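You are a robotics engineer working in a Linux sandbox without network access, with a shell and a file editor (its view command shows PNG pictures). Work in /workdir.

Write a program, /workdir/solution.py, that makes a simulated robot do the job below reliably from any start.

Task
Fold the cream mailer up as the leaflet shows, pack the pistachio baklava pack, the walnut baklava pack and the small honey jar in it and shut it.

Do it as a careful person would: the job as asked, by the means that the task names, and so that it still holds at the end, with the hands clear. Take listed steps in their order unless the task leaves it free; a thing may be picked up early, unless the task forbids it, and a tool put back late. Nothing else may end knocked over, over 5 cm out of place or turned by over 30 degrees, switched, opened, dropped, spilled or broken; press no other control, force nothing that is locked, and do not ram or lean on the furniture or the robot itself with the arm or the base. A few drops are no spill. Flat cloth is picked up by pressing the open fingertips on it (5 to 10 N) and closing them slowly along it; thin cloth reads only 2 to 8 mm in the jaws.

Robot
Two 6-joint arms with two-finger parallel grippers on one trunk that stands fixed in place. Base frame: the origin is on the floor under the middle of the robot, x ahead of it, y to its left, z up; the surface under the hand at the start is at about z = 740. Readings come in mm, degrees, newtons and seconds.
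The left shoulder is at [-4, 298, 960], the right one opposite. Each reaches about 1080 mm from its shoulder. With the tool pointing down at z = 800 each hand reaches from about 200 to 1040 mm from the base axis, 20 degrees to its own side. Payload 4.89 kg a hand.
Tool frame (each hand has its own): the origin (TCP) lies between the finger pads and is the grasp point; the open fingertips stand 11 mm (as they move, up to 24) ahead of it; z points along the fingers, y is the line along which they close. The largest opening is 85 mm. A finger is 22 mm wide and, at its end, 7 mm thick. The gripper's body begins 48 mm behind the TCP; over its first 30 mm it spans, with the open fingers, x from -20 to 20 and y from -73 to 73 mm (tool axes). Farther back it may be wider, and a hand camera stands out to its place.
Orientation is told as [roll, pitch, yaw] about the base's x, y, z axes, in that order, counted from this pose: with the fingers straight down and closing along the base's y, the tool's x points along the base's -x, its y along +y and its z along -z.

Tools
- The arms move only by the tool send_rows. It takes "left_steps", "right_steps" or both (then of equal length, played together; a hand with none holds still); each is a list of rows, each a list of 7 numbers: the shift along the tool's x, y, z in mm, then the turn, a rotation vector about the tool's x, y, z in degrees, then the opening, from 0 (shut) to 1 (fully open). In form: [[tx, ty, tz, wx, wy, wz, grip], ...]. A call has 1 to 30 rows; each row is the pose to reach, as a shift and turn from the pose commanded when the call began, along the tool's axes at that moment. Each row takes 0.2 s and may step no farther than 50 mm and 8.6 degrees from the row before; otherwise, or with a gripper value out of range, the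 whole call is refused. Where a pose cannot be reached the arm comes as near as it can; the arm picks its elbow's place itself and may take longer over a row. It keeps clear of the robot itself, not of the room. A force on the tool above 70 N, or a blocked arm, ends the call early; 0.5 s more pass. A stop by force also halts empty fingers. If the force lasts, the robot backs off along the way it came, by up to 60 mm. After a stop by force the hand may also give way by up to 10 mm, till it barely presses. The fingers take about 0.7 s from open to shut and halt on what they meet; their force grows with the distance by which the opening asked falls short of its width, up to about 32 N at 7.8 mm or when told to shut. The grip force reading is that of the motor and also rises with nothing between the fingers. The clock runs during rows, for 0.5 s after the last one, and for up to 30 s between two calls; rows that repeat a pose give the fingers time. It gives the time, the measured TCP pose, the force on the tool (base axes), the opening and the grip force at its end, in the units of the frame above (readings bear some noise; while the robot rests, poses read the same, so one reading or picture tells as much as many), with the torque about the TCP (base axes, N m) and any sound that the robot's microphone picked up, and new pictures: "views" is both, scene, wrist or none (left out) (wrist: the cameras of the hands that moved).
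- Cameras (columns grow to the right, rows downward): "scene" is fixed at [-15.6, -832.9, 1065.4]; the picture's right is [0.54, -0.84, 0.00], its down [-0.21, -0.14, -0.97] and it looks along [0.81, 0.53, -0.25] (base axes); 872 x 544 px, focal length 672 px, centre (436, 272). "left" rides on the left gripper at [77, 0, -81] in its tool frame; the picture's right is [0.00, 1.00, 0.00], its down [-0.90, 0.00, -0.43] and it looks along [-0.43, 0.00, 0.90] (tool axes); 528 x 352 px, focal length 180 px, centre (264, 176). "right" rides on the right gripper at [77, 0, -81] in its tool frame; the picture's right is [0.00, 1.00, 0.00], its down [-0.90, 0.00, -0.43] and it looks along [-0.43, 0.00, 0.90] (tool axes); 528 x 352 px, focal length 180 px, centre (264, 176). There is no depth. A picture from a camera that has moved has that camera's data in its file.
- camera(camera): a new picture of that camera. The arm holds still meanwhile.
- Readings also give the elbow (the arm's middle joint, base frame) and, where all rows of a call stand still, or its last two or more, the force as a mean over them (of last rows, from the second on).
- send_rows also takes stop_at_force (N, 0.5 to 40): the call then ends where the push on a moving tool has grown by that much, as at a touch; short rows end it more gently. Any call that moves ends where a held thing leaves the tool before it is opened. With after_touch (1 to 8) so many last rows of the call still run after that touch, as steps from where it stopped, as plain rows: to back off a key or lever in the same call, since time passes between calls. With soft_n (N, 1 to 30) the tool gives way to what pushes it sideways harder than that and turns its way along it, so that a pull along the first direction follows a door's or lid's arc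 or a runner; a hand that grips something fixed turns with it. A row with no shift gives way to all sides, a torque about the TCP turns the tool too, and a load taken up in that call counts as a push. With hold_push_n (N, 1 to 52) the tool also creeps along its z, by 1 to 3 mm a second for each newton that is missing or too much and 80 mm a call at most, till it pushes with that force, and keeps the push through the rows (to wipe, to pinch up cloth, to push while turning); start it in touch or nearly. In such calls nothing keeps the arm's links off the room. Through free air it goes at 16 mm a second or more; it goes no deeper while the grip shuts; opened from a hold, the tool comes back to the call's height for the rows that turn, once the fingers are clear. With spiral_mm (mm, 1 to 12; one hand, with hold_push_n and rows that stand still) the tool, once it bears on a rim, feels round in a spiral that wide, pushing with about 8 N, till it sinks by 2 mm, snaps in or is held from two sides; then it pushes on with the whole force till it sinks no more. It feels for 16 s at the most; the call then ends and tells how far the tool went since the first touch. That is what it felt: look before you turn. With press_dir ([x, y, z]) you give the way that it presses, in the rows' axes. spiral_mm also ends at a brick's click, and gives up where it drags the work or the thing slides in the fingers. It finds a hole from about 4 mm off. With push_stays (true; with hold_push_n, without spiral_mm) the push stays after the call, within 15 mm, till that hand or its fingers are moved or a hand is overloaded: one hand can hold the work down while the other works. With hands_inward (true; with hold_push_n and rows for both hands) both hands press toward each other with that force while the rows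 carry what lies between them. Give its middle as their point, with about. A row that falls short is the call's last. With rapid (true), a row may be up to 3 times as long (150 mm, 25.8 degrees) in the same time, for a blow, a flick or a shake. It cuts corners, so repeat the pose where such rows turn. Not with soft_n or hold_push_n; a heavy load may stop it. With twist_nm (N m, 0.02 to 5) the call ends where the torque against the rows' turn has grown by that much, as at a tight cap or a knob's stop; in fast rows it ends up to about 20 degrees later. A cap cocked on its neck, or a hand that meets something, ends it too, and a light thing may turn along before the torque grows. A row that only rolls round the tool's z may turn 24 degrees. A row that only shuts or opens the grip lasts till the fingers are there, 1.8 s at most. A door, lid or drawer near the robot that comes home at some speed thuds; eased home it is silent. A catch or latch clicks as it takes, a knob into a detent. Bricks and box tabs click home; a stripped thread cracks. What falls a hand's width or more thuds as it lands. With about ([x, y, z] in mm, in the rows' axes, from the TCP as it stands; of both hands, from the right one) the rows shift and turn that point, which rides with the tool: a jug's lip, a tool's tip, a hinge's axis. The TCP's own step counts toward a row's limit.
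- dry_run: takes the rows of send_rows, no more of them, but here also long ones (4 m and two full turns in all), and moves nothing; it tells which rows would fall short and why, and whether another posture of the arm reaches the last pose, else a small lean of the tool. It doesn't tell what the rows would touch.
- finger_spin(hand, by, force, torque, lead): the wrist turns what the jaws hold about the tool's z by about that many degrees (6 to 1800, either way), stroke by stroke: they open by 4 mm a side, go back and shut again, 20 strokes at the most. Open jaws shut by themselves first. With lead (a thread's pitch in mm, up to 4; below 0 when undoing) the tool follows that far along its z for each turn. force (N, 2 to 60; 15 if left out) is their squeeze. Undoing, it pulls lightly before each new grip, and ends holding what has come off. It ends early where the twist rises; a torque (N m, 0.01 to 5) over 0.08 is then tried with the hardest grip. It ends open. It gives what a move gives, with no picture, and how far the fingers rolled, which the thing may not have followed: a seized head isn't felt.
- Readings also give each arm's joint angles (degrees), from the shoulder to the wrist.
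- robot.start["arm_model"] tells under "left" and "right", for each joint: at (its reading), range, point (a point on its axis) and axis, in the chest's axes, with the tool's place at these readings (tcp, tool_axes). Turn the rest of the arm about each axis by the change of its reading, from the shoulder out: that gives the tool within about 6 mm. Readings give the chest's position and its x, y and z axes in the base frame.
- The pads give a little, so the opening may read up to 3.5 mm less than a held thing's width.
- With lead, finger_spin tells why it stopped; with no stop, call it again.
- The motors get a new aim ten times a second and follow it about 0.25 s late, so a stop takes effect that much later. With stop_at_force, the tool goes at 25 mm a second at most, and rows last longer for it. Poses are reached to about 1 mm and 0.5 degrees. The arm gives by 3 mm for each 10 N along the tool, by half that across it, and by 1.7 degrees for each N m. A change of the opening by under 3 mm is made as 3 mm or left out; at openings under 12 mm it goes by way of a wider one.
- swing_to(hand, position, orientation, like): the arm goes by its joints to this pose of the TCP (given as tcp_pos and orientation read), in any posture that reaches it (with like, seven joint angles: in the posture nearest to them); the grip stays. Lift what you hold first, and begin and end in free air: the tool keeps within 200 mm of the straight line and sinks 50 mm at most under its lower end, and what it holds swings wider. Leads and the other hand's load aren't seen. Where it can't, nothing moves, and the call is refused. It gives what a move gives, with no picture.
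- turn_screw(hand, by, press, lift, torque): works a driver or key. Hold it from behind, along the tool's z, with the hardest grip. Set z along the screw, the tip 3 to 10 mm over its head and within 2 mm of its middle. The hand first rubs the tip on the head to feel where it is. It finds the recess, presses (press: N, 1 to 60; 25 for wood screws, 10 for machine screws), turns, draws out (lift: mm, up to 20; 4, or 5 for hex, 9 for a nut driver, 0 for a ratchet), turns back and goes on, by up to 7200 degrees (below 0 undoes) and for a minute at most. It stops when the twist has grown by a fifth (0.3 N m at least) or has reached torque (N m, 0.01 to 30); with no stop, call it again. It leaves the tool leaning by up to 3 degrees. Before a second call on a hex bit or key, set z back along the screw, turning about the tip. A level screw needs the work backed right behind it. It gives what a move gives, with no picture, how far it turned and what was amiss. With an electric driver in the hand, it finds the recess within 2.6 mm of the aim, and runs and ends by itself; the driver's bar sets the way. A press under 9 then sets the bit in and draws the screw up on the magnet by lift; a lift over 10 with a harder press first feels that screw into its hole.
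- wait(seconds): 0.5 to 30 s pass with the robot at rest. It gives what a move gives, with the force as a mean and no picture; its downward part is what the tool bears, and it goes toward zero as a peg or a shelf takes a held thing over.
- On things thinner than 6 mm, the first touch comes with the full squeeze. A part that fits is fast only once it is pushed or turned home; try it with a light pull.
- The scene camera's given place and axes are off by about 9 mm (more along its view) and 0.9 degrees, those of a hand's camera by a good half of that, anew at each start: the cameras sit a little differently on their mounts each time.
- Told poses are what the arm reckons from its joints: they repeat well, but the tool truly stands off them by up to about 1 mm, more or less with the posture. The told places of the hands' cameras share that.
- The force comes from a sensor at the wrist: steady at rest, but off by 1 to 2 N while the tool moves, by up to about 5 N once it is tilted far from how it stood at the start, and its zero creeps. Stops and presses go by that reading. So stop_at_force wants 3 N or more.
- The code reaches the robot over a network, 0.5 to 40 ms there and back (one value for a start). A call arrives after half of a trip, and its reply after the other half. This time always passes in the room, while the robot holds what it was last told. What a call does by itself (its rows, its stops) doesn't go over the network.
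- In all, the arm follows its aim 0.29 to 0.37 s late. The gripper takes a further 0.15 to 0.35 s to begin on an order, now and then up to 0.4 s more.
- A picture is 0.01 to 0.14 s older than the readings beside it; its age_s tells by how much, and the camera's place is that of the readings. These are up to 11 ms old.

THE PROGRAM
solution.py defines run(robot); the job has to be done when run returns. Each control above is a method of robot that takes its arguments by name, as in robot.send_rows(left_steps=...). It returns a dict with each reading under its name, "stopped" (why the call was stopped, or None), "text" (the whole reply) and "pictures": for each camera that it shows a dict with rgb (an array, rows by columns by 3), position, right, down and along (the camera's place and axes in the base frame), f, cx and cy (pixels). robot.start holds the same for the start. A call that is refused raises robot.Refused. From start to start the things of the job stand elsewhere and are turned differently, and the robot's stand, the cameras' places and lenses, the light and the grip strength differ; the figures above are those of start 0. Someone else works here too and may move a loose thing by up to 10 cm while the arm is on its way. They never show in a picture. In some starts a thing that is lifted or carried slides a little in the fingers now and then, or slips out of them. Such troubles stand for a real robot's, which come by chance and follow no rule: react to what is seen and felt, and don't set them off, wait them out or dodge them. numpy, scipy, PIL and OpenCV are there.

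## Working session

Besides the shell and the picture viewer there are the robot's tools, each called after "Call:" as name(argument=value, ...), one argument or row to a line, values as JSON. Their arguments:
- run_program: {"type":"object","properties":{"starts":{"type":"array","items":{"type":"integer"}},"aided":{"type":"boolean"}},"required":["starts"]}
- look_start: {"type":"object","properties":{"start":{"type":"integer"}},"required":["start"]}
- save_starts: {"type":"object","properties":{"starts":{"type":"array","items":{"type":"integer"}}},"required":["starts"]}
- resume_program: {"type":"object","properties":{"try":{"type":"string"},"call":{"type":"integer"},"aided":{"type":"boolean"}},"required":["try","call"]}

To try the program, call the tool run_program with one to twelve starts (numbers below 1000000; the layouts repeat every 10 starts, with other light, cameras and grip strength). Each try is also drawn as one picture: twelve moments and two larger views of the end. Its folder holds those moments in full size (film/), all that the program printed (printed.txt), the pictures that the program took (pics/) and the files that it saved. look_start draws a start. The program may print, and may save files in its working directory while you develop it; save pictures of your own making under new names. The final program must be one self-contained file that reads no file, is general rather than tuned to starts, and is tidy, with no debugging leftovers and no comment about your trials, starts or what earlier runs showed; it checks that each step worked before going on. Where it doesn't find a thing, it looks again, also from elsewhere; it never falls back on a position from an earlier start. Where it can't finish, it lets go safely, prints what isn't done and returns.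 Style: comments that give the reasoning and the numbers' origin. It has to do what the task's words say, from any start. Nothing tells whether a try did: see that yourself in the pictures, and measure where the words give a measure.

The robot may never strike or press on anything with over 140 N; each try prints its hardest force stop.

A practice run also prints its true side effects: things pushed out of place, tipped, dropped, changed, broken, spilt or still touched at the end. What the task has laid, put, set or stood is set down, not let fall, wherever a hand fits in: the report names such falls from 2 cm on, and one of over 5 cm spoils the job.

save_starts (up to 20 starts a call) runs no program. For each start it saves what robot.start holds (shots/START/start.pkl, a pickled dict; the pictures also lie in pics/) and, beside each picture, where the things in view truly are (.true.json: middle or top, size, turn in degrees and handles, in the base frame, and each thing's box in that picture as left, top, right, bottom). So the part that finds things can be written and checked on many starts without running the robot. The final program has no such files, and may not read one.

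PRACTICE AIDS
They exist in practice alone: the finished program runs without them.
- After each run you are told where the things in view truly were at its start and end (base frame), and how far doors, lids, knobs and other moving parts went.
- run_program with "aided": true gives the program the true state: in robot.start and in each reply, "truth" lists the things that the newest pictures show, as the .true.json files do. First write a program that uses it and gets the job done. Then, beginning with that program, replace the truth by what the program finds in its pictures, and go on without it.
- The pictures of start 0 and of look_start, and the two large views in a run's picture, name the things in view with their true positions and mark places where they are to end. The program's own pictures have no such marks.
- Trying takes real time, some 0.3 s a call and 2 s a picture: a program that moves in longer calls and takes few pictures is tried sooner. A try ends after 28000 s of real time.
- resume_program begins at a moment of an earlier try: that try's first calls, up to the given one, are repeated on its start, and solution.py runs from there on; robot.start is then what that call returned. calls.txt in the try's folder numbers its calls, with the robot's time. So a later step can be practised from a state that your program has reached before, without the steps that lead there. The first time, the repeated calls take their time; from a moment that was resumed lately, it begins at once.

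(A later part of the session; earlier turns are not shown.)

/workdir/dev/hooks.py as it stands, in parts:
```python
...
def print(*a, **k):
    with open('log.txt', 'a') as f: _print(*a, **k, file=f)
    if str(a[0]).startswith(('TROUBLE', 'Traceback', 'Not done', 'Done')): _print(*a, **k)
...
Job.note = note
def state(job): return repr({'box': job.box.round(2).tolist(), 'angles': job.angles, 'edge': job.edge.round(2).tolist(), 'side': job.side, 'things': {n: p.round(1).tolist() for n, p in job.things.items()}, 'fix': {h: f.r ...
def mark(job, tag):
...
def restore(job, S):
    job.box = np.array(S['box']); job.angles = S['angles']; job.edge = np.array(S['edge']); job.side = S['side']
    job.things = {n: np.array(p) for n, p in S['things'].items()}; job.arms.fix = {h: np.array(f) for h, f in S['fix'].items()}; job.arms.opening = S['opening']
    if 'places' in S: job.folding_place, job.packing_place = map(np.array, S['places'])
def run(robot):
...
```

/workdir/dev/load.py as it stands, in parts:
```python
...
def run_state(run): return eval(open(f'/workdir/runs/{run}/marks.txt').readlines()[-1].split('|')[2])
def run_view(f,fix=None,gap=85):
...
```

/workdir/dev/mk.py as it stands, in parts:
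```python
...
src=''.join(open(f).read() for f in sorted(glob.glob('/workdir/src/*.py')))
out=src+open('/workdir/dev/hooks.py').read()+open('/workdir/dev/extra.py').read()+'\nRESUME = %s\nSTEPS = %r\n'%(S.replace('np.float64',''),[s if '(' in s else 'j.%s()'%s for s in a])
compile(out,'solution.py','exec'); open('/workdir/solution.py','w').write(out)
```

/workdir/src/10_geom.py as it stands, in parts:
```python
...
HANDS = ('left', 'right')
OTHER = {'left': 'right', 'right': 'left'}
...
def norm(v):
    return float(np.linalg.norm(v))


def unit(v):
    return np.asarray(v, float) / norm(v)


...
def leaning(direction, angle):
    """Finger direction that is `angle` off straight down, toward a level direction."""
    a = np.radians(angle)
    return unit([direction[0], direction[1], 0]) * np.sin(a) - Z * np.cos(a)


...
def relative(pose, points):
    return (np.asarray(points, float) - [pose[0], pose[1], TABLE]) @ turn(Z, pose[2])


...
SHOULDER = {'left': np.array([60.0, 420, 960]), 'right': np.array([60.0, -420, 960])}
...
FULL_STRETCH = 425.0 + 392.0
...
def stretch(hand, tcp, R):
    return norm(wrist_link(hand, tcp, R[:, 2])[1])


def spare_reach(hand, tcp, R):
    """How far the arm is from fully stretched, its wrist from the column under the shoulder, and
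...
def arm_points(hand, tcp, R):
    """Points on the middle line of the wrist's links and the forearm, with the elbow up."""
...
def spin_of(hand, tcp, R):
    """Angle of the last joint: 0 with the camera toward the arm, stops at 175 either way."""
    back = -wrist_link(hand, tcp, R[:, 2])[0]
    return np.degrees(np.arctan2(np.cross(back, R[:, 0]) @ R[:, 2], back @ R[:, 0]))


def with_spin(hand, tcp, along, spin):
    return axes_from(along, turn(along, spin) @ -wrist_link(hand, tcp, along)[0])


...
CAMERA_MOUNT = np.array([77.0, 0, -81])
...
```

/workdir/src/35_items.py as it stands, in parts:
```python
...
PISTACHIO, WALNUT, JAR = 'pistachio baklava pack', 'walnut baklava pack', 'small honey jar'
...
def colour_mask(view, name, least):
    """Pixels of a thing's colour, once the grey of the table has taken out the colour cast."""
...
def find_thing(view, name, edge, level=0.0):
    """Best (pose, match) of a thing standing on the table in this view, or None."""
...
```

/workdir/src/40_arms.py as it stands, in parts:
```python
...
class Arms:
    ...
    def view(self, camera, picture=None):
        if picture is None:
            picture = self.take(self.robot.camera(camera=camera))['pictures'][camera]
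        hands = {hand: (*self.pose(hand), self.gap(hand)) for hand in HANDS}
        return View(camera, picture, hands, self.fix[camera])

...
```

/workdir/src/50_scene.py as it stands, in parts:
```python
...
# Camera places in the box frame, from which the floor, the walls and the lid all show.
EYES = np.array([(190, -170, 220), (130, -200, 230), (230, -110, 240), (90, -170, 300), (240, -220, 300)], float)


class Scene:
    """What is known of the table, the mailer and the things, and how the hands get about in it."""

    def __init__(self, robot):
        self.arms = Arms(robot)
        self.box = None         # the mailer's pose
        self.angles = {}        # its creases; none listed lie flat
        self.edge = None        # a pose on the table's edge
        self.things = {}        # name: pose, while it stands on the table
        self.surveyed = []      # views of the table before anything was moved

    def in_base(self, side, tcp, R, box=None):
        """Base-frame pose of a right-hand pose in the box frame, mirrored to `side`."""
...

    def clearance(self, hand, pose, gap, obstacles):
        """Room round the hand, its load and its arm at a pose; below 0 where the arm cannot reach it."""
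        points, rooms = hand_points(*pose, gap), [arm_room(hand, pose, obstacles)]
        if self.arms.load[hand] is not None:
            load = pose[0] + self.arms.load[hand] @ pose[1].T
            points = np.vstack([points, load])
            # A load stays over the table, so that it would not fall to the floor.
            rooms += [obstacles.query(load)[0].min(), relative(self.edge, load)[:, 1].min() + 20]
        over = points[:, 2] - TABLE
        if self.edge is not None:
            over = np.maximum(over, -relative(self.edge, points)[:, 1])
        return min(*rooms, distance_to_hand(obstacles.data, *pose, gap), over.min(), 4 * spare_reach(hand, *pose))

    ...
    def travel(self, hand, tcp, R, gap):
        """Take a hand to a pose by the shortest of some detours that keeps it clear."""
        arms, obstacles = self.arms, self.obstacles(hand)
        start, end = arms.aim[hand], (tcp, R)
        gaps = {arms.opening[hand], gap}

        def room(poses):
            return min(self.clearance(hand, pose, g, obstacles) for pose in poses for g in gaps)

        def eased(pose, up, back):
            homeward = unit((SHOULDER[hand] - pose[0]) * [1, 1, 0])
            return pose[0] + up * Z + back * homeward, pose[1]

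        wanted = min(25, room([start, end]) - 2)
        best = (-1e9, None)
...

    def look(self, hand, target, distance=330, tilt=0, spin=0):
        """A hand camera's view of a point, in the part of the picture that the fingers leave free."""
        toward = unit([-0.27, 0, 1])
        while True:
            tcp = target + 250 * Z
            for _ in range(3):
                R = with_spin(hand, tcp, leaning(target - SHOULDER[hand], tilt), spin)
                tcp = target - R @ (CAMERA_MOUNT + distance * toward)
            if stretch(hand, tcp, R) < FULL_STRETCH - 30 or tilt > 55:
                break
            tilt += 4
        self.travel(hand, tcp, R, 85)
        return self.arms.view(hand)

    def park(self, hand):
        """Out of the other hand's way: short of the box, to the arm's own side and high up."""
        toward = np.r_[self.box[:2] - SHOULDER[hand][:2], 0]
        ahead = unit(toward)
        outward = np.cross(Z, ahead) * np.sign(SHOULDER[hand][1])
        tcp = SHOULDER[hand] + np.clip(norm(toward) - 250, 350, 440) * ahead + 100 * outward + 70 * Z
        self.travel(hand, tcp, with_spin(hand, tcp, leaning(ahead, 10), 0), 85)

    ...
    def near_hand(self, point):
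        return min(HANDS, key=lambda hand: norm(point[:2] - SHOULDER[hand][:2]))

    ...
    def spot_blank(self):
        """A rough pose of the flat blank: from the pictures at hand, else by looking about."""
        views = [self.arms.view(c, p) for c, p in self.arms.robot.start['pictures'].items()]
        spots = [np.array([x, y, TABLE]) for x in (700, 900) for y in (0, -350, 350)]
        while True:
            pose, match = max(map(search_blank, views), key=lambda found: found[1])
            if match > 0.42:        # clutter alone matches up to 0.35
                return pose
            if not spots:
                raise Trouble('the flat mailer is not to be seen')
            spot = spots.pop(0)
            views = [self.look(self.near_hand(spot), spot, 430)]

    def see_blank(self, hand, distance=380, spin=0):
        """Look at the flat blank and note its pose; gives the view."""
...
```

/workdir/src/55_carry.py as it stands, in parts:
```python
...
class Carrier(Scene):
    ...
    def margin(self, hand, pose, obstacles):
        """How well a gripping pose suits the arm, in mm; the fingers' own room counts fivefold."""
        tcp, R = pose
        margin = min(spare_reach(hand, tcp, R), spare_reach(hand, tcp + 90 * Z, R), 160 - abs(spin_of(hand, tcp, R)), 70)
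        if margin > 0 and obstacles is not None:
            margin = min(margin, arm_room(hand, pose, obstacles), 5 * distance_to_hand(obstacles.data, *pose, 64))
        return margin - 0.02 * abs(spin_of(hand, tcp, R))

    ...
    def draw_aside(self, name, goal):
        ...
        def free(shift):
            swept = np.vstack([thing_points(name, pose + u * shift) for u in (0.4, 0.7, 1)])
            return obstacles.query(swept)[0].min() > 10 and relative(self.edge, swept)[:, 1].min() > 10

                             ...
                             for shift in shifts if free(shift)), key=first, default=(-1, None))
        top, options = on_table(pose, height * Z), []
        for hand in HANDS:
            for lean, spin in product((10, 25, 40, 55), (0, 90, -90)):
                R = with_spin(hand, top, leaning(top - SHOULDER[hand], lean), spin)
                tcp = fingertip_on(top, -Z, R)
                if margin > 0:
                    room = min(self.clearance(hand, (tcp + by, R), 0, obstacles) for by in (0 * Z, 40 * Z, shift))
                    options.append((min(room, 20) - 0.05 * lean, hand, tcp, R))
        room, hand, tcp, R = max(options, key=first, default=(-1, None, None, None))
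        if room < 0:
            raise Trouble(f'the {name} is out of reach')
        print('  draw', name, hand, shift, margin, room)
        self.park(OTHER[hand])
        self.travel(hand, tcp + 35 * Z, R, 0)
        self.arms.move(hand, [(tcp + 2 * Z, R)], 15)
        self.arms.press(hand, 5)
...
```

```bash
cd /workdir; python3 - <<'E'
p='src/50_scene.py'; s=open(p).read()
s=s.replace('''EYES = np.array([(190, -170, 220), (130, -200, 230), (230, -110, 240), (90, -170, 300), (240, -220, 300)], float)''','''EYES = np.array([(140, -195, 225), (90, -170, 300), (180, -170, 230), (60, -240, 240)], float)''')
s=s.replace('''        """Out of the other hand's way: short of the box, to the arm's own side and high up."""''','''        """Out of the other hand's way: high up and drawn back from the box toward its own shoulder."""''')
s=s.replace("        outward = np.cross(Z, ahead) * np.sign(SHOULDER[hand][1])\n","").replace(" * ahead + 100 * outward + 70 * Z"," * ahead + 70 * Z")
s=s.replace('''        self.surveyed = []      # views of the table before anything was moved
''','''        self.surveyed = []      # views of the table before anything was moved
        self.home = dict(self.arms.aim)
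''')
s=s.replace('''    def clearance(self''','''    def straying(self, hand, pose):
        """How far the forearm swings out beyond where it began, beside the table: furniture may stand there."""
        start, now = (arm_points(hand, *p)[9:] - SHOULDER[hand] for p in (self.home[hand], pose))
        outward = unit(np.cross(Z, start[0])) * np.sign(SHOULDER[hand][1])
        now = now[np.linalg.norm(now[:, :2], axis=1) > 250]
        if self.edge is not None:
            now = now[relative(self.edge, now + SHOULDER[hand])[:, 1] < 0]
        return (now @ outward).max(initial=0)

    def clearance(self''')
s=s.replace('''        def room(poses):
            return min(self.clearance(hand, pose, g, obstacles) for pose in poses for g in gaps)
''','''        allowed = max(self.straying(hand, start), self.straying(hand, end)) + 32

        def room(poses):
            return min(min(self.clearance(hand, pose, g, obstacles), allowed - self.straying(hand, pose))
                       for pose in poses for g in gaps)
''').replace("        gaps = {arms.opening[hand], gap}\n\n","        gaps = {arms.opening[hand], gap}\n")
a=s.index("    def look(self"); b=s.index("    def park(")
s=s[:a]+'''    def look(self, hand, target, distance=330, tilt=0, spin=0):
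        self.travel(hand, *looking(hand, target, distance, tilt, spin), 85)
        return self.arms.view(hand)

    def look_at(self, spot, distance):
        """A view of a spot from the nearer hand, unless only the other one gets there without straying."""
        def cost(hand):
            pose = looking(hand, spot, distance, 15, 0)
            return spare_reach(hand, *pose) < 10, self.straying(hand, pose) > 15, hand != self.near_hand(spot)

        hand = min(HANDS, key=cost)
        if cost(hand)[0]:
            return []
        if self.box is not None:
            self.park(OTHER[hand])
        return [self.look(hand, spot, distance, 15)]

'''+s[b:]
s=s.replace('''class Scene:''','''def looking(hand, target, distance, tilt, spin):
    """Hand pose that has a point in the part of the picture that the fingers leave free."""
    toward = unit([-0.27, 0, 1])
    while True:
        tcp = target + 250 * Z
        for _ in range(3):
            R = with_spin(hand, tcp, leaning(target - SHOULDER[hand], tilt), spin)
            tcp = target - R @ (CAMERA_MOUNT + distance * toward)
        if stretch(hand, tcp, R) < FULL_STRETCH - 30 or tilt > 55:
            return tcp, R
        tilt += 4


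class Scene:''')
s=s.replace('''            spot = spots.pop(0)
            views = [self.look(self.near_hand(spot), spot, 430)]''','''            views = self.look_at(spots.pop(0), 430)''').replace("pose, match = max(map(search_blank, views), key=lambda found: found[1])","pose, match = max(map(search_blank, views), key=lambda found: found[1], default=(None, 0))")
s=s.replace('''            spot = spots.pop(0)
            hand = self.near_hand(spot)
            self.park(OTHER[hand])
            views = [self.look(hand, spot, 330, 15)]''','''            views = self.look_at(spots.pop(0), 330)''')
open(p,'w').write(s)
p='src/55_carry.py'; s=open(p).read()
s=s.replace('''        return margin - 0.02 * abs(spin_of(hand, tcp, R))''','''        if margin > 0 and self.straying(hand, pose) > 15:
            margin *= 0.45
        return margin - 0.02 * abs(spin_of(hand, tcp, R))''')
s=s.replace("options.append((min(room, 20) - 0.05 * lean, hand, tcp, R))","share = 0.45 if self.straying(hand, (tcp, R)) > 15 else 1\n                    options.append((min(room, 20) * share - 0.05 * lean, hand, tcp, R))")
open(p,'w').write(s)
p='dev/hooks.py'; s=open(p).read()
s=s.replace("'side': job.side,","'side': job.side, 'home': {h: [v.round(3).tolist() for v in p] for h, p in job.home.items()},").replace("job.side = S['side']\n","job.side = S['side']\n    if 'home' in S: job.home = {h: tuple(map(np.array, p)) for h, p in S['home'].items()}\n")
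open(p,'w').write(s)
E
ls runs/048_start6/pics/*.png | tail -4
python3 - <<'E'
exec(open('/workdir/dev/load.py').read())
S=run_state('048_start6'); F=sorted(glob.glob('runs/048_start6/pics/*.png'))[-2:]; ims=[]
for f in F:
    v=run_view(f,S['fix']); print(f,find_thing(v,JAR,np.array(S['edge'])))
    m=colour_mask(v,JAR,0.42); im=v.rgb.astype(np.uint8).copy(); ims.append(im); im=im//2; im[m]=(255,0,255); im[v.room<=1]+=np.uint8(40); ims.append(im)
Image.fromarray(np.hstack(ims[:3])).save('view/a.png')
E
```

```text
runs/048_start6/pics/281_left.png
runs/048_start6/pics/284_right.png
runs/048_start6/pics/287_left.png
runs/048_start6/pics/290_right.png
runs/048_start6/pics/287_left.png None
runs/048_start6/pics/290_right.png (array([789.4, -64.1,   0. ]), 0.8115975692422597)
```

View /workdir/view/a.png

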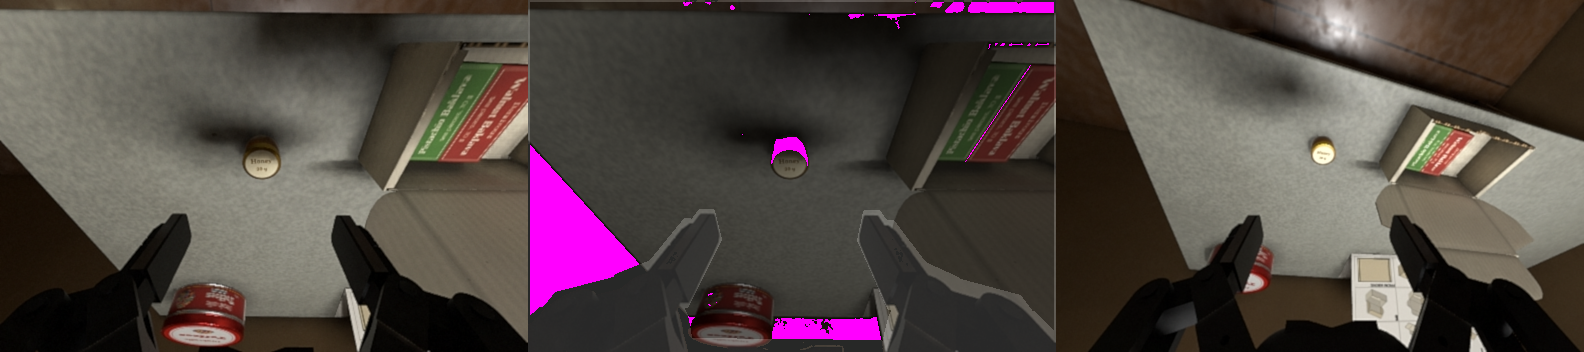

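```bash
cd /workdir && wc -l src/*.py && cat dev/steps.sh && cat dev/mk.py && cat dev/hooks.py
```

```text
  182 src/10_geom.py
   75 src/20_card.py
   24 src/25_push.py
  194 src/30_vision.py
  104 src/35_items.py
  156 src/37_folded.py
  139 src/40_arms.py
  188 src/45_moves.py
  249 src/50_scene.py
  140 src/55_carry.py
  412 src/60_job.py
 1863 total
START="survey choose_places put_things_ready"
FOLD="fold_up move_box"
PACK="j.pack(PISTACHIO) j.pack(WALNUT) j.pack(JAR)"
SHUT="fold_wings lower_lid bend_tuck crease_tuck tuck_in press_lid"
ALL="$START $FOLD $PACK $SHUT"
"""mk.py [run:mark] step... -> solution.py (dev build); prints the call to resume from"""
import sys,glob,re
a=sys.argv[1:]; S='None'
if re.match(r'\d+_start\d+:',a[0]):
    run,tag=a.pop(0).split(':',1); L=[l.split('|') for l in open(f'/workdir/runs/{run}/marks.txt') if tag in l.split('|')[0]][-1]; S=L[2].strip()
    c=[l.split() for l in open(f'/workdir/runs/{run}/calls.txt') if 'wait' in l]; print('resume',run,'call',min(c,key=lambda w:abs(float(w[1])-float(L[1])))[0])
src=''.join(open(f).read() for f in sorted(glob.glob('/workdir/src/*.py')))
out=src+open('/workdir/dev/hooks.py').read()+open('/workdir/dev/extra.py').read()+'\nRESUME = %s\nSTEPS = %r\n'%(S.replace('np.float64',''),[s if '(' in s else 'j.%s()'%s for s in a])
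compile(out,'solution.py','exec'); open('/workdir/solution.py','w').write(out)


# ======== dev hooks
import pickle
np.set_printoptions(precision=1, suppress=True, linewidth=200)
_print = print
def print(*a, **k):
    with open('log.txt', 'a') as f: _print(*a, **k, file=f)
    if str(a[0]).startswith(('TROUBLE', 'Traceback', 'Not done', 'Done')): _print(*a, **k)
TRUTH = {}; SEEN = set(); KEEP = []
_take = Arms.take
def take(self, reply):
    if reply.get('truth'):
        SEEN.clear()
        for t in reply['truth']: TRUTH[t['name']] = t; SEEN.add(t['name'])
    extra = [l for l in reply.get('text', '').split('\n') if l and not l.startswith(('left', 'right', 't:', 'chest', 'stops so', 'age', 'pict', 'taken'))]
    if extra and 'push' not in ' '.join(extra)[:60]: print('   !', ' / '.join(extra)[:230])
    return _take(self, reply)
Arms.take = take
def key_of(n):
    w = n[13:].split(); s = {'left': -1, 'right': 1}.get(w[0])
    if s: return {'front ear': 'front ear', 'back ear': 'back ear', 'outer wall': 'outer', 'wall top': 'top', 'inner wall': 'inner', 'lid wing': 'wing'}[' '.join(w[1:])], s
    return w[0]
def short(k): return k if isinstance(k, str) else ''.join(w[0] for w in k[0].split()) + 'LR'[k[1] > 0]
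def true_angles(seen=True): return {key_of(n): t['now'] for n, t in TRUTH.items() if 'now' in t and (n in SEEN or not seen)}
def true_box():
    m = TRUTH['cream mailer']; return np.array([*m['centre'][:2], m['yaw']], float)
LAST = {}
def changed():
    c = {k: a for k, a in true_angles().items() if abs(a - LAST.get(k, 0)) > 0.9}; LAST.update(c)
    return ' '.join('%s=%.0f' % (short(k), a) for k, a in c.items())
def note(self, tag, cam='scene'):
    cam = cam if TRUTH else None
    F = {h: (self.arms.force(h) @ turn(Z, self.box[2])).round(1).tolist() for h in HANDS}
    if cam: self.arms.view(cam)
    if not TRUTH: return print(tag, F)
    d = true_box() - self.box; d[2] = wrap(d[2]); d[:2] = d[:2] @ turn(Z, self.box[2])[:2, :2]
    print(tag, 'L', *F['left'], 'R', *F['right'], '|', d.round() + 0 if 'cream mailer' in SEEN else '?', TRUTH['cream mailer'].get('tilt') or '', changed())
Job.note = note
def state(job): return repr({'box': job.box.round(2).tolist(), 'angles': job.angles, 'edge': job.edge.round(2).tolist(), 'side': job.side, 'home': {h: [v.round(3).tolist() for v in p] for h, p in job.home.items()}, 'things': {n: p.round(1).tolist() for n, p in job.things.items()}, 'fix': {h: f.round(2).tolist() for h, f in job.arms.fix.items()}, 'places': [p.round(2).tolist() for p in (getattr(job, 'folding_place', job.box), getattr(job, 'packing_place', job.box))], 'opening': {h: float(g) for h, g in job.arms.opening.items()}})
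def mark(job, tag):
    job.arms.take(job.arms.robot.wait(seconds=.5)); open('marks.txt', 'a').write('%s|%.1f|%s\n' % (tag, job.arms.readings['t'], state(job)))
def restore(job, S):
    job.box = np.array(S['box']); job.angles = S['angles']; job.edge = np.array(S['edge']); job.side = S['side']
    if 'home' in S: job.home = {h: tuple(map(np.array, p)) for h, p in S['home'].items()}
    job.things = {n: np.array(p) for n, p in S['things'].items()}; job.arms.fix = {h: np.array(f) for h, f in S['fix'].items()}; job.arms.opening = S['opening']
    if 'places' in S: job.folding_place, job.packing_place = map(np.array, S['places'])
def run(robot):
    job = Job(robot)
    if RESUME: restore(job, RESUME)
    for step in STEPS:
        try: exec(step, globals(), {'j': job})
        except Trouble as e: print('TROUBLE', step, e); break
        except Exception: import traceback; print(traceback.format_exc()); break
        mark(job, step)
    if KEEP: pickle.dump(KEEP, open('keep.pkl', 'wb'))
```

```bash
cd /workdir && cat src/10_geom.py src/20_card.py src/25_push.py
```

```text
import re
from collections import namedtuple
from itertools import product

import cv2
import numpy as np
from scipy.optimize import least_squares
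from scipy.spatial import cKDTree
from scipy.spatial.transform import Rotation

# ---------------------------------------------------------------- geometry (mm, degrees)

X, Y, Z = np.eye(3)
TABLE = 740.0
HANDS = ('left', 'right')
OTHER = {'left': 'right', 'right': 'left'}
HAND_OF = {-1: 'left', 1: 'right'}      # each hand works on its own side of the box
TOOL_DOWN = np.diag([-1.0, 1.0, -1.0])  # tool axes at orientation [0, 0, 0]


class Trouble(Exception):
    """A step cannot be finished."""


def first(items):
    return items[0]


def norm(v):
    return float(np.linalg.norm(v))


def unit(v):
    return np.asarray(v, float) / norm(v)


def wrap(angle, period=360):
    return (angle + period / 2) % period - period / 2


def turn(axis, angle):
    return cv2.Rodrigues(unit(axis) * np.radians(angle))[0]


def turn_vector(R):
    return Rotation.from_matrix(R).as_rotvec(degrees=True)


def axes_from(along, camera):
    """Tool axes with the fingers pointing `along` and the camera's side toward `camera`."""
    z = unit(along)
    x = unit(np.asarray(camera, float) - z * (z @ camera))
    return np.column_stack([x, np.cross(z, x), z])


def leaning(direction, angle):
    """Finger direction that is `angle` off straight down, toward a level direction."""
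    a = np.radians(angle)
    return unit([direction[0], direction[1], 0]) * np.sin(a) - Z * np.cos(a)


def on_table(pose, points):
    """Base-frame place of points given relative to a pose (x, y, yaw) on the table."""
    return np.asarray(points, float) @ turn(Z, pose[2]).T + [pose[0], pose[1], TABLE]


def relative(pose, points):
    return (np.asarray(points, float) - [pose[0], pose[1], TABLE]) @ turn(Z, pose[2])


def along_outline(corners, spacing):
    """Points along a closed counter-clockwise outline, and their outward normals."""
    points, normals = [], []
    for a, b in zip(corners, np.roll(corners, -1, axis=0)):
        n = max(1, round(norm(b - a) / spacing))
        d = unit(b - a)
        points += [a + (b - a) * (i + 0.5) / n for i in range(n)]
        normals += [(d[1], -d[0])] * n
    return np.array(points), np.array(normals)


def depth_in(corners, points):
    """How far plane points lie inside a convex counter-clockwise outline (below 0: outside)."""
    sides = np.roll(corners, -1, axis=0) - corners
    inward = sides[:, ::-1] * [-1, 1] / np.linalg.norm(sides, axis=1, keepdims=True)
    return (points[..., :2] @ inward.T - (corners * inward).sum(1)).min(-1)


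# ---------------------------------------------------------------- the arms
# Lengths from the arm model: upper arm 425, forearm 392, then offsets of 134 and 100,
# and 242 from the last wrist joint to the TCP.

SHOULDER = {'left': np.array([60.0, 420, 960]), 'right': np.array([60.0, -420, 960])}
WRIST_SIDE = {'left': -134.0, 'right': 134.0}
FULL_STRETCH = 425.0 + 392.0
ARM_RADIUS = 60.0       # with the joints' caps


def wrist_link(hand, tcp, along):
    """Direction of the 100 mm wrist link, and the forearm's end as seen from the shoulder."""
    wrist = tcp - 242 * along - SHOULDER[hand]
    side = WRIST_SIDE[hand]
    swing = np.arctan2(wrist[1], wrist[0]) - np.arcsin(side / max(140, norm(wrist[:2])))
    across = np.array([-np.sin(swing), np.cos(swing), 0])
    link = unit(np.cross(along, across))
    return link, wrist - side * across - 100 * link


def stretch(hand, tcp, R):
    return norm(wrist_link(hand, tcp, R[:, 2])[1])


def spare_reach(hand, tcp, R):
    """How far the arm is from fully stretched, its wrist from the column under the shoulder, and
    (fourfold) the hand from the forearm.

    dry_run shows the wrist to meet that column within 175 mm, a little sooner lower down, and the
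    hand to meet the forearm within 64 mm of its middle line, which takes a sharply bent wrist.
    """
    link, end = wrist_link(hand, tcp, R[:, 2])
    spare = min(FULL_STRETCH - 3 - norm(end), norm([*end[:2], max(end[2], 0)]) - 175 + 0.1 * min(end[2], 0))
    if (SHOULDER[hand] + end - tcp) @ R[:, 2] > -170:
        spare = min(spare, 4 * (distance_to_hand(arm_points(hand, tcp, R)[9:13], tcp, R, 85) - 60))
    return spare


def arm_points(hand, tcp, R):
    """Points on the middle line of the wrist's links and the forearm, with the elbow up."""
    link, end = wrist_link(hand, tcp, R[:, 2])
    span = min(norm(end), FULL_STRETCH)
    toward = (425 ** 2 - 392 ** 2 + span ** 2) / (2 * span)
    up = unit(Z - unit(end) * unit(end)[2])
    elbow = unit(end) * toward + up * np.sqrt(max(425 ** 2 - toward ** 2, 0))
    wrist = tcp - 242 * R[:, 2]
    joints = [wrist - 15 * R[:, 2], wrist - 100 * link, SHOULDER[hand] + end, SHOULDER[hand] + elbow]
    return np.vstack([np.linspace(a, b, n) for a, b, n in zip(joints, joints[1:], (4, 5, 12))])


def spin_of(hand, tcp, R):
    """Angle of the last joint: 0 with the camera toward the arm, stops at 175 either way."""
    back = -wrist_link(hand, tcp, R[:, 2])[0]
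    return np.degrees(np.arctan2(np.cross(back, R[:, 0]) @ R[:, 2], back @ R[:, 0]))


def with_spin(hand, tcp, along, spin):
    return axes_from(along, turn(along, spin) @ -wrist_link(hand, tcp, along)[0])


def tip_ahead(gap):
    """Fingertips ahead of the TCP: 11 when open, 24 when shut, on links 57.5 long."""
    return np.sqrt(57.5 ** 2 - (gap / 2 - 5.5) ** 2) - 33.1


CAMERA_MOUNT = np.array([77.0, 0, -81])
BOX_CORNERS = np.array([(x, y, z) for x in (-1, 1) for y in (-1, 1) for z in (-1, 1)], float)


def gripper_parts(gap):
    """The hand as boxes (middle, axes, half sizes) in the tool frame, from its silhouette."""
    def block(x0, x1, half_y, z0, z1):
        return (np.array([x0 + x1, 0, z0 + z1]) / 2, np.eye(3),
                np.array([(x1 - x0) / 2, half_y, (z1 - z0) / 2]))

    def bar(a, b, half_x, half_y):
        a, b = np.r_[0, a], np.r_[0, b]
        return (a + b) / 2, axes_from(b - a, X), np.array([half_x, half_y, norm(b - a) / 2])

    parts = []
    y, tip = gap / 2, tip_ahead(gap)
    knuckle_y, knuckle_z = 57 + 5.5 * np.sqrt(gap / 85), -65 - 24.5 * gap / 85
    for s in (1, -1):
        parts += [bar((s * (y + 4), tip), (s * (y + 4), tip - 38), 11, 4),              # pad
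                  bar((s * (y + 10), tip - 6), (s * (y + 10), tip - 45), 9, 3.5),        # its back
                  bar((s * (y + 3), tip - 43), (s * (y + 30), tip - 53), 13, 6.5),       # links
                  bar((s * (y + 25.5), tip - 51), (s * (knuckle_y + 2), knuckle_z - 4), 13, 6),
                  bar((s * (y + 7.5), tip - 41), (s * 13, -80), 18.5, 6),
                  bar((s * (knuckle_y + 4), knuckle_z), (s * 30, -84), 13, 8)]
    tilted = turn(Y, -25)
    return parts + [block(-14, 14, 25, -65, -48), block(-15, 15, 42, -100, -62),        # palm
                    block(-36, 36, 36, -250, -100), block(-53, -29, 15, -121, -79),     # wrist, plug
                    (np.array([52.0, 0, -112]), tilted, np.array([22.0, 8, 6])),        # camera's arm
                    (np.array([80.0, 0, -96]), tilted, np.array([14.0, 15, 14]))]       # camera


# ---------------------------------------------------------------- the mailer
# Box frame: origin on the table under the middle of the floor, x to the right, y toward the
# lid. Panels are given as they lie in the flat blank, measured in pictures from above.

CARD = 3.0
WALL_Y, LID_Y, TUCK_Y = 56.5, 117.5, 226.8      # creases across the blank
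EAR_X, WING_X = 89.7, 81.2                      # creases along it
OUTER_X, TOP_X, INNER_X = 93.3, 154.2, 161.1


def convex(points):
    return cv2.convexHull(np.array(points, np.float32))[:, 0].astype(float)


def build_panels():
    """name: (parent, point on the crease, crease axis, outline); parents come first."""
    def both(half):
        return [(s * x, y) for x, y in half for s in (1, -1)]

    def panel(parent, crease, away, outline):
        return parent, np.array([*crease, CARD / 2]), np.cross(away, Z), convex(outline)

    panels = {
        'floor': panel(None, (0, 0), X, both([(OUTER_X, -WALL_Y), (OUTER_X, WALL_Y)])),
        'front': panel('floor', (0, -WALL_Y), -Y, both([(EAR_X, -WALL_Y), (EAR_X, -LID_Y)])),
        'back': panel('floor', (0, WALL_Y), Y, both([(EAR_X, WALL_Y), (EAR_X, LID_Y)])),
        'lid': panel('back', (0, LID_Y), Y, both([(WING_X, LID_Y), (WING_X, TUCK_Y)])),
        'tuck': panel('lid', (0, TUCK_Y), Y, both([(77.5, TUCK_Y), (77.3, 264), (72, 277), (59, 282)])),
    }
    ear = [(EAR_X, 60), (142, 60), (142, 100), (117, 114), (EAR_X, 115.5)]
    wing = [(WING_X, 119.5), (101, 126.5), (113, 137), (124.5, 151), (133.8, 168),
            (133.8, 202.5), (WING_X, 221)]
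    for s in (1, -1):
        def side(parent, x, outline):
            return panel(parent, (s * x, 0), s * X, [(s * a, b) for a, b in outline])

        def strip(x0, half0, x1, half1):
            return [(x0, -half0), (x0, half0), (x1, -half1), (x1, half1)]

        panels['front ear', s] = side('front', EAR_X, [(x, -y) for x, y in ear])
        panels['back ear', s] = side('back', EAR_X, ear)
        panels['wing', s] = side('lid', WING_X, wing)
        panels['outer', s] = side('floor', OUTER_X, strip(OUTER_X, 58, TOP_X, 58))
        panels['top', s] = side(('outer', s), TOP_X, strip(TOP_X, 54, INNER_X, 54))
        panels['inner', s] = side(('top', s), INNER_X, strip(INNER_X, 53.8, 220, 51))
    return panels


PANELS = build_panels()


def placed(angles):
    """For each panel the turn and shift that carry it from the flat blank to its folded place."""
    frames = {None: (np.eye(3), np.zeros(3))}
    for name, (parent, crease, axis, _) in PANELS.items():
        R, t = frames[parent]
        fold = turn(axis, angles.get(name, 0.0))
        frames[name] = R @ fold, t + R @ (crease - fold @ crease)
    return frames


def flat_outline(spacing):
    """Points and outward normals on the rim of the flat blank, away from cuts between panels."""
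    rim = [along_outline(p[3], spacing) for p in PANELS.values()]
    points, normals = (np.vstack(part) for part in zip(*rim))
    free = np.all([depth_in(p[3], points + 6 * normals) < -1 for p in PANELS.values()], axis=0)
    free &= np.hypot(points[:, 0], points[:, 1] + LID_Y) > 14      # the thumb notch
    free &= (abs(points[:, 0]) < 219) | (abs(abs(points[:, 1]) - 30) > 13)      # the tabs
    n = free.sum()
    return np.c_[points[free], np.full(n, CARD)], np.c_[normals[free], np.zeros(n)]


RIM, RIM_NORMALS = flat_outline(5)


def fingertip_on(point, push, R, gap=0.0):
    """TCP at which the leading corner of the fingertips touches `point`, pushing along `push`."""
    # An edge or face that lies within 6 degrees of the card bears along its whole width.
    lead = np.clip(R.T @ push / 0.1, -1, 1)
    return point - R @ [11 * lead[0], (gap / 2 + 7.5) * lead[1], tip_ahead(gap)]


def between(keys, at):
    """Row of a table of keys (first column ascending) at `at`; the last six columns are the
    finger and camera directions, which come back as tool axes."""
    keys = np.array(keys, float)
    i = min(max(np.searchsorted(keys[:, 0], at) - 1, 0), len(keys) - 2)
    share = np.clip((at - keys[i, 0]) / (keys[i + 1, 0] - keys[i, 0]), 0, 1)
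    a, b = (axes_from(k[-6:-3], k[-3:]) for k in keys[i:i + 2])
    R = a @ cv2.Rodrigues(np.radians(turn_vector(a.T @ b)) * share)[0]
    return (keys[i] + (keys[i + 1] - keys[i]) * share)[1:-6], R


def mirrored(side, tcp, R):
    """A right-hand pose in the box frame, carried over to the given side."""
    flip = np.array([side, 1, 1])
    return tcp * flip, axes_from(R[:, 2] * flip, R[:, 0] * flip)
```

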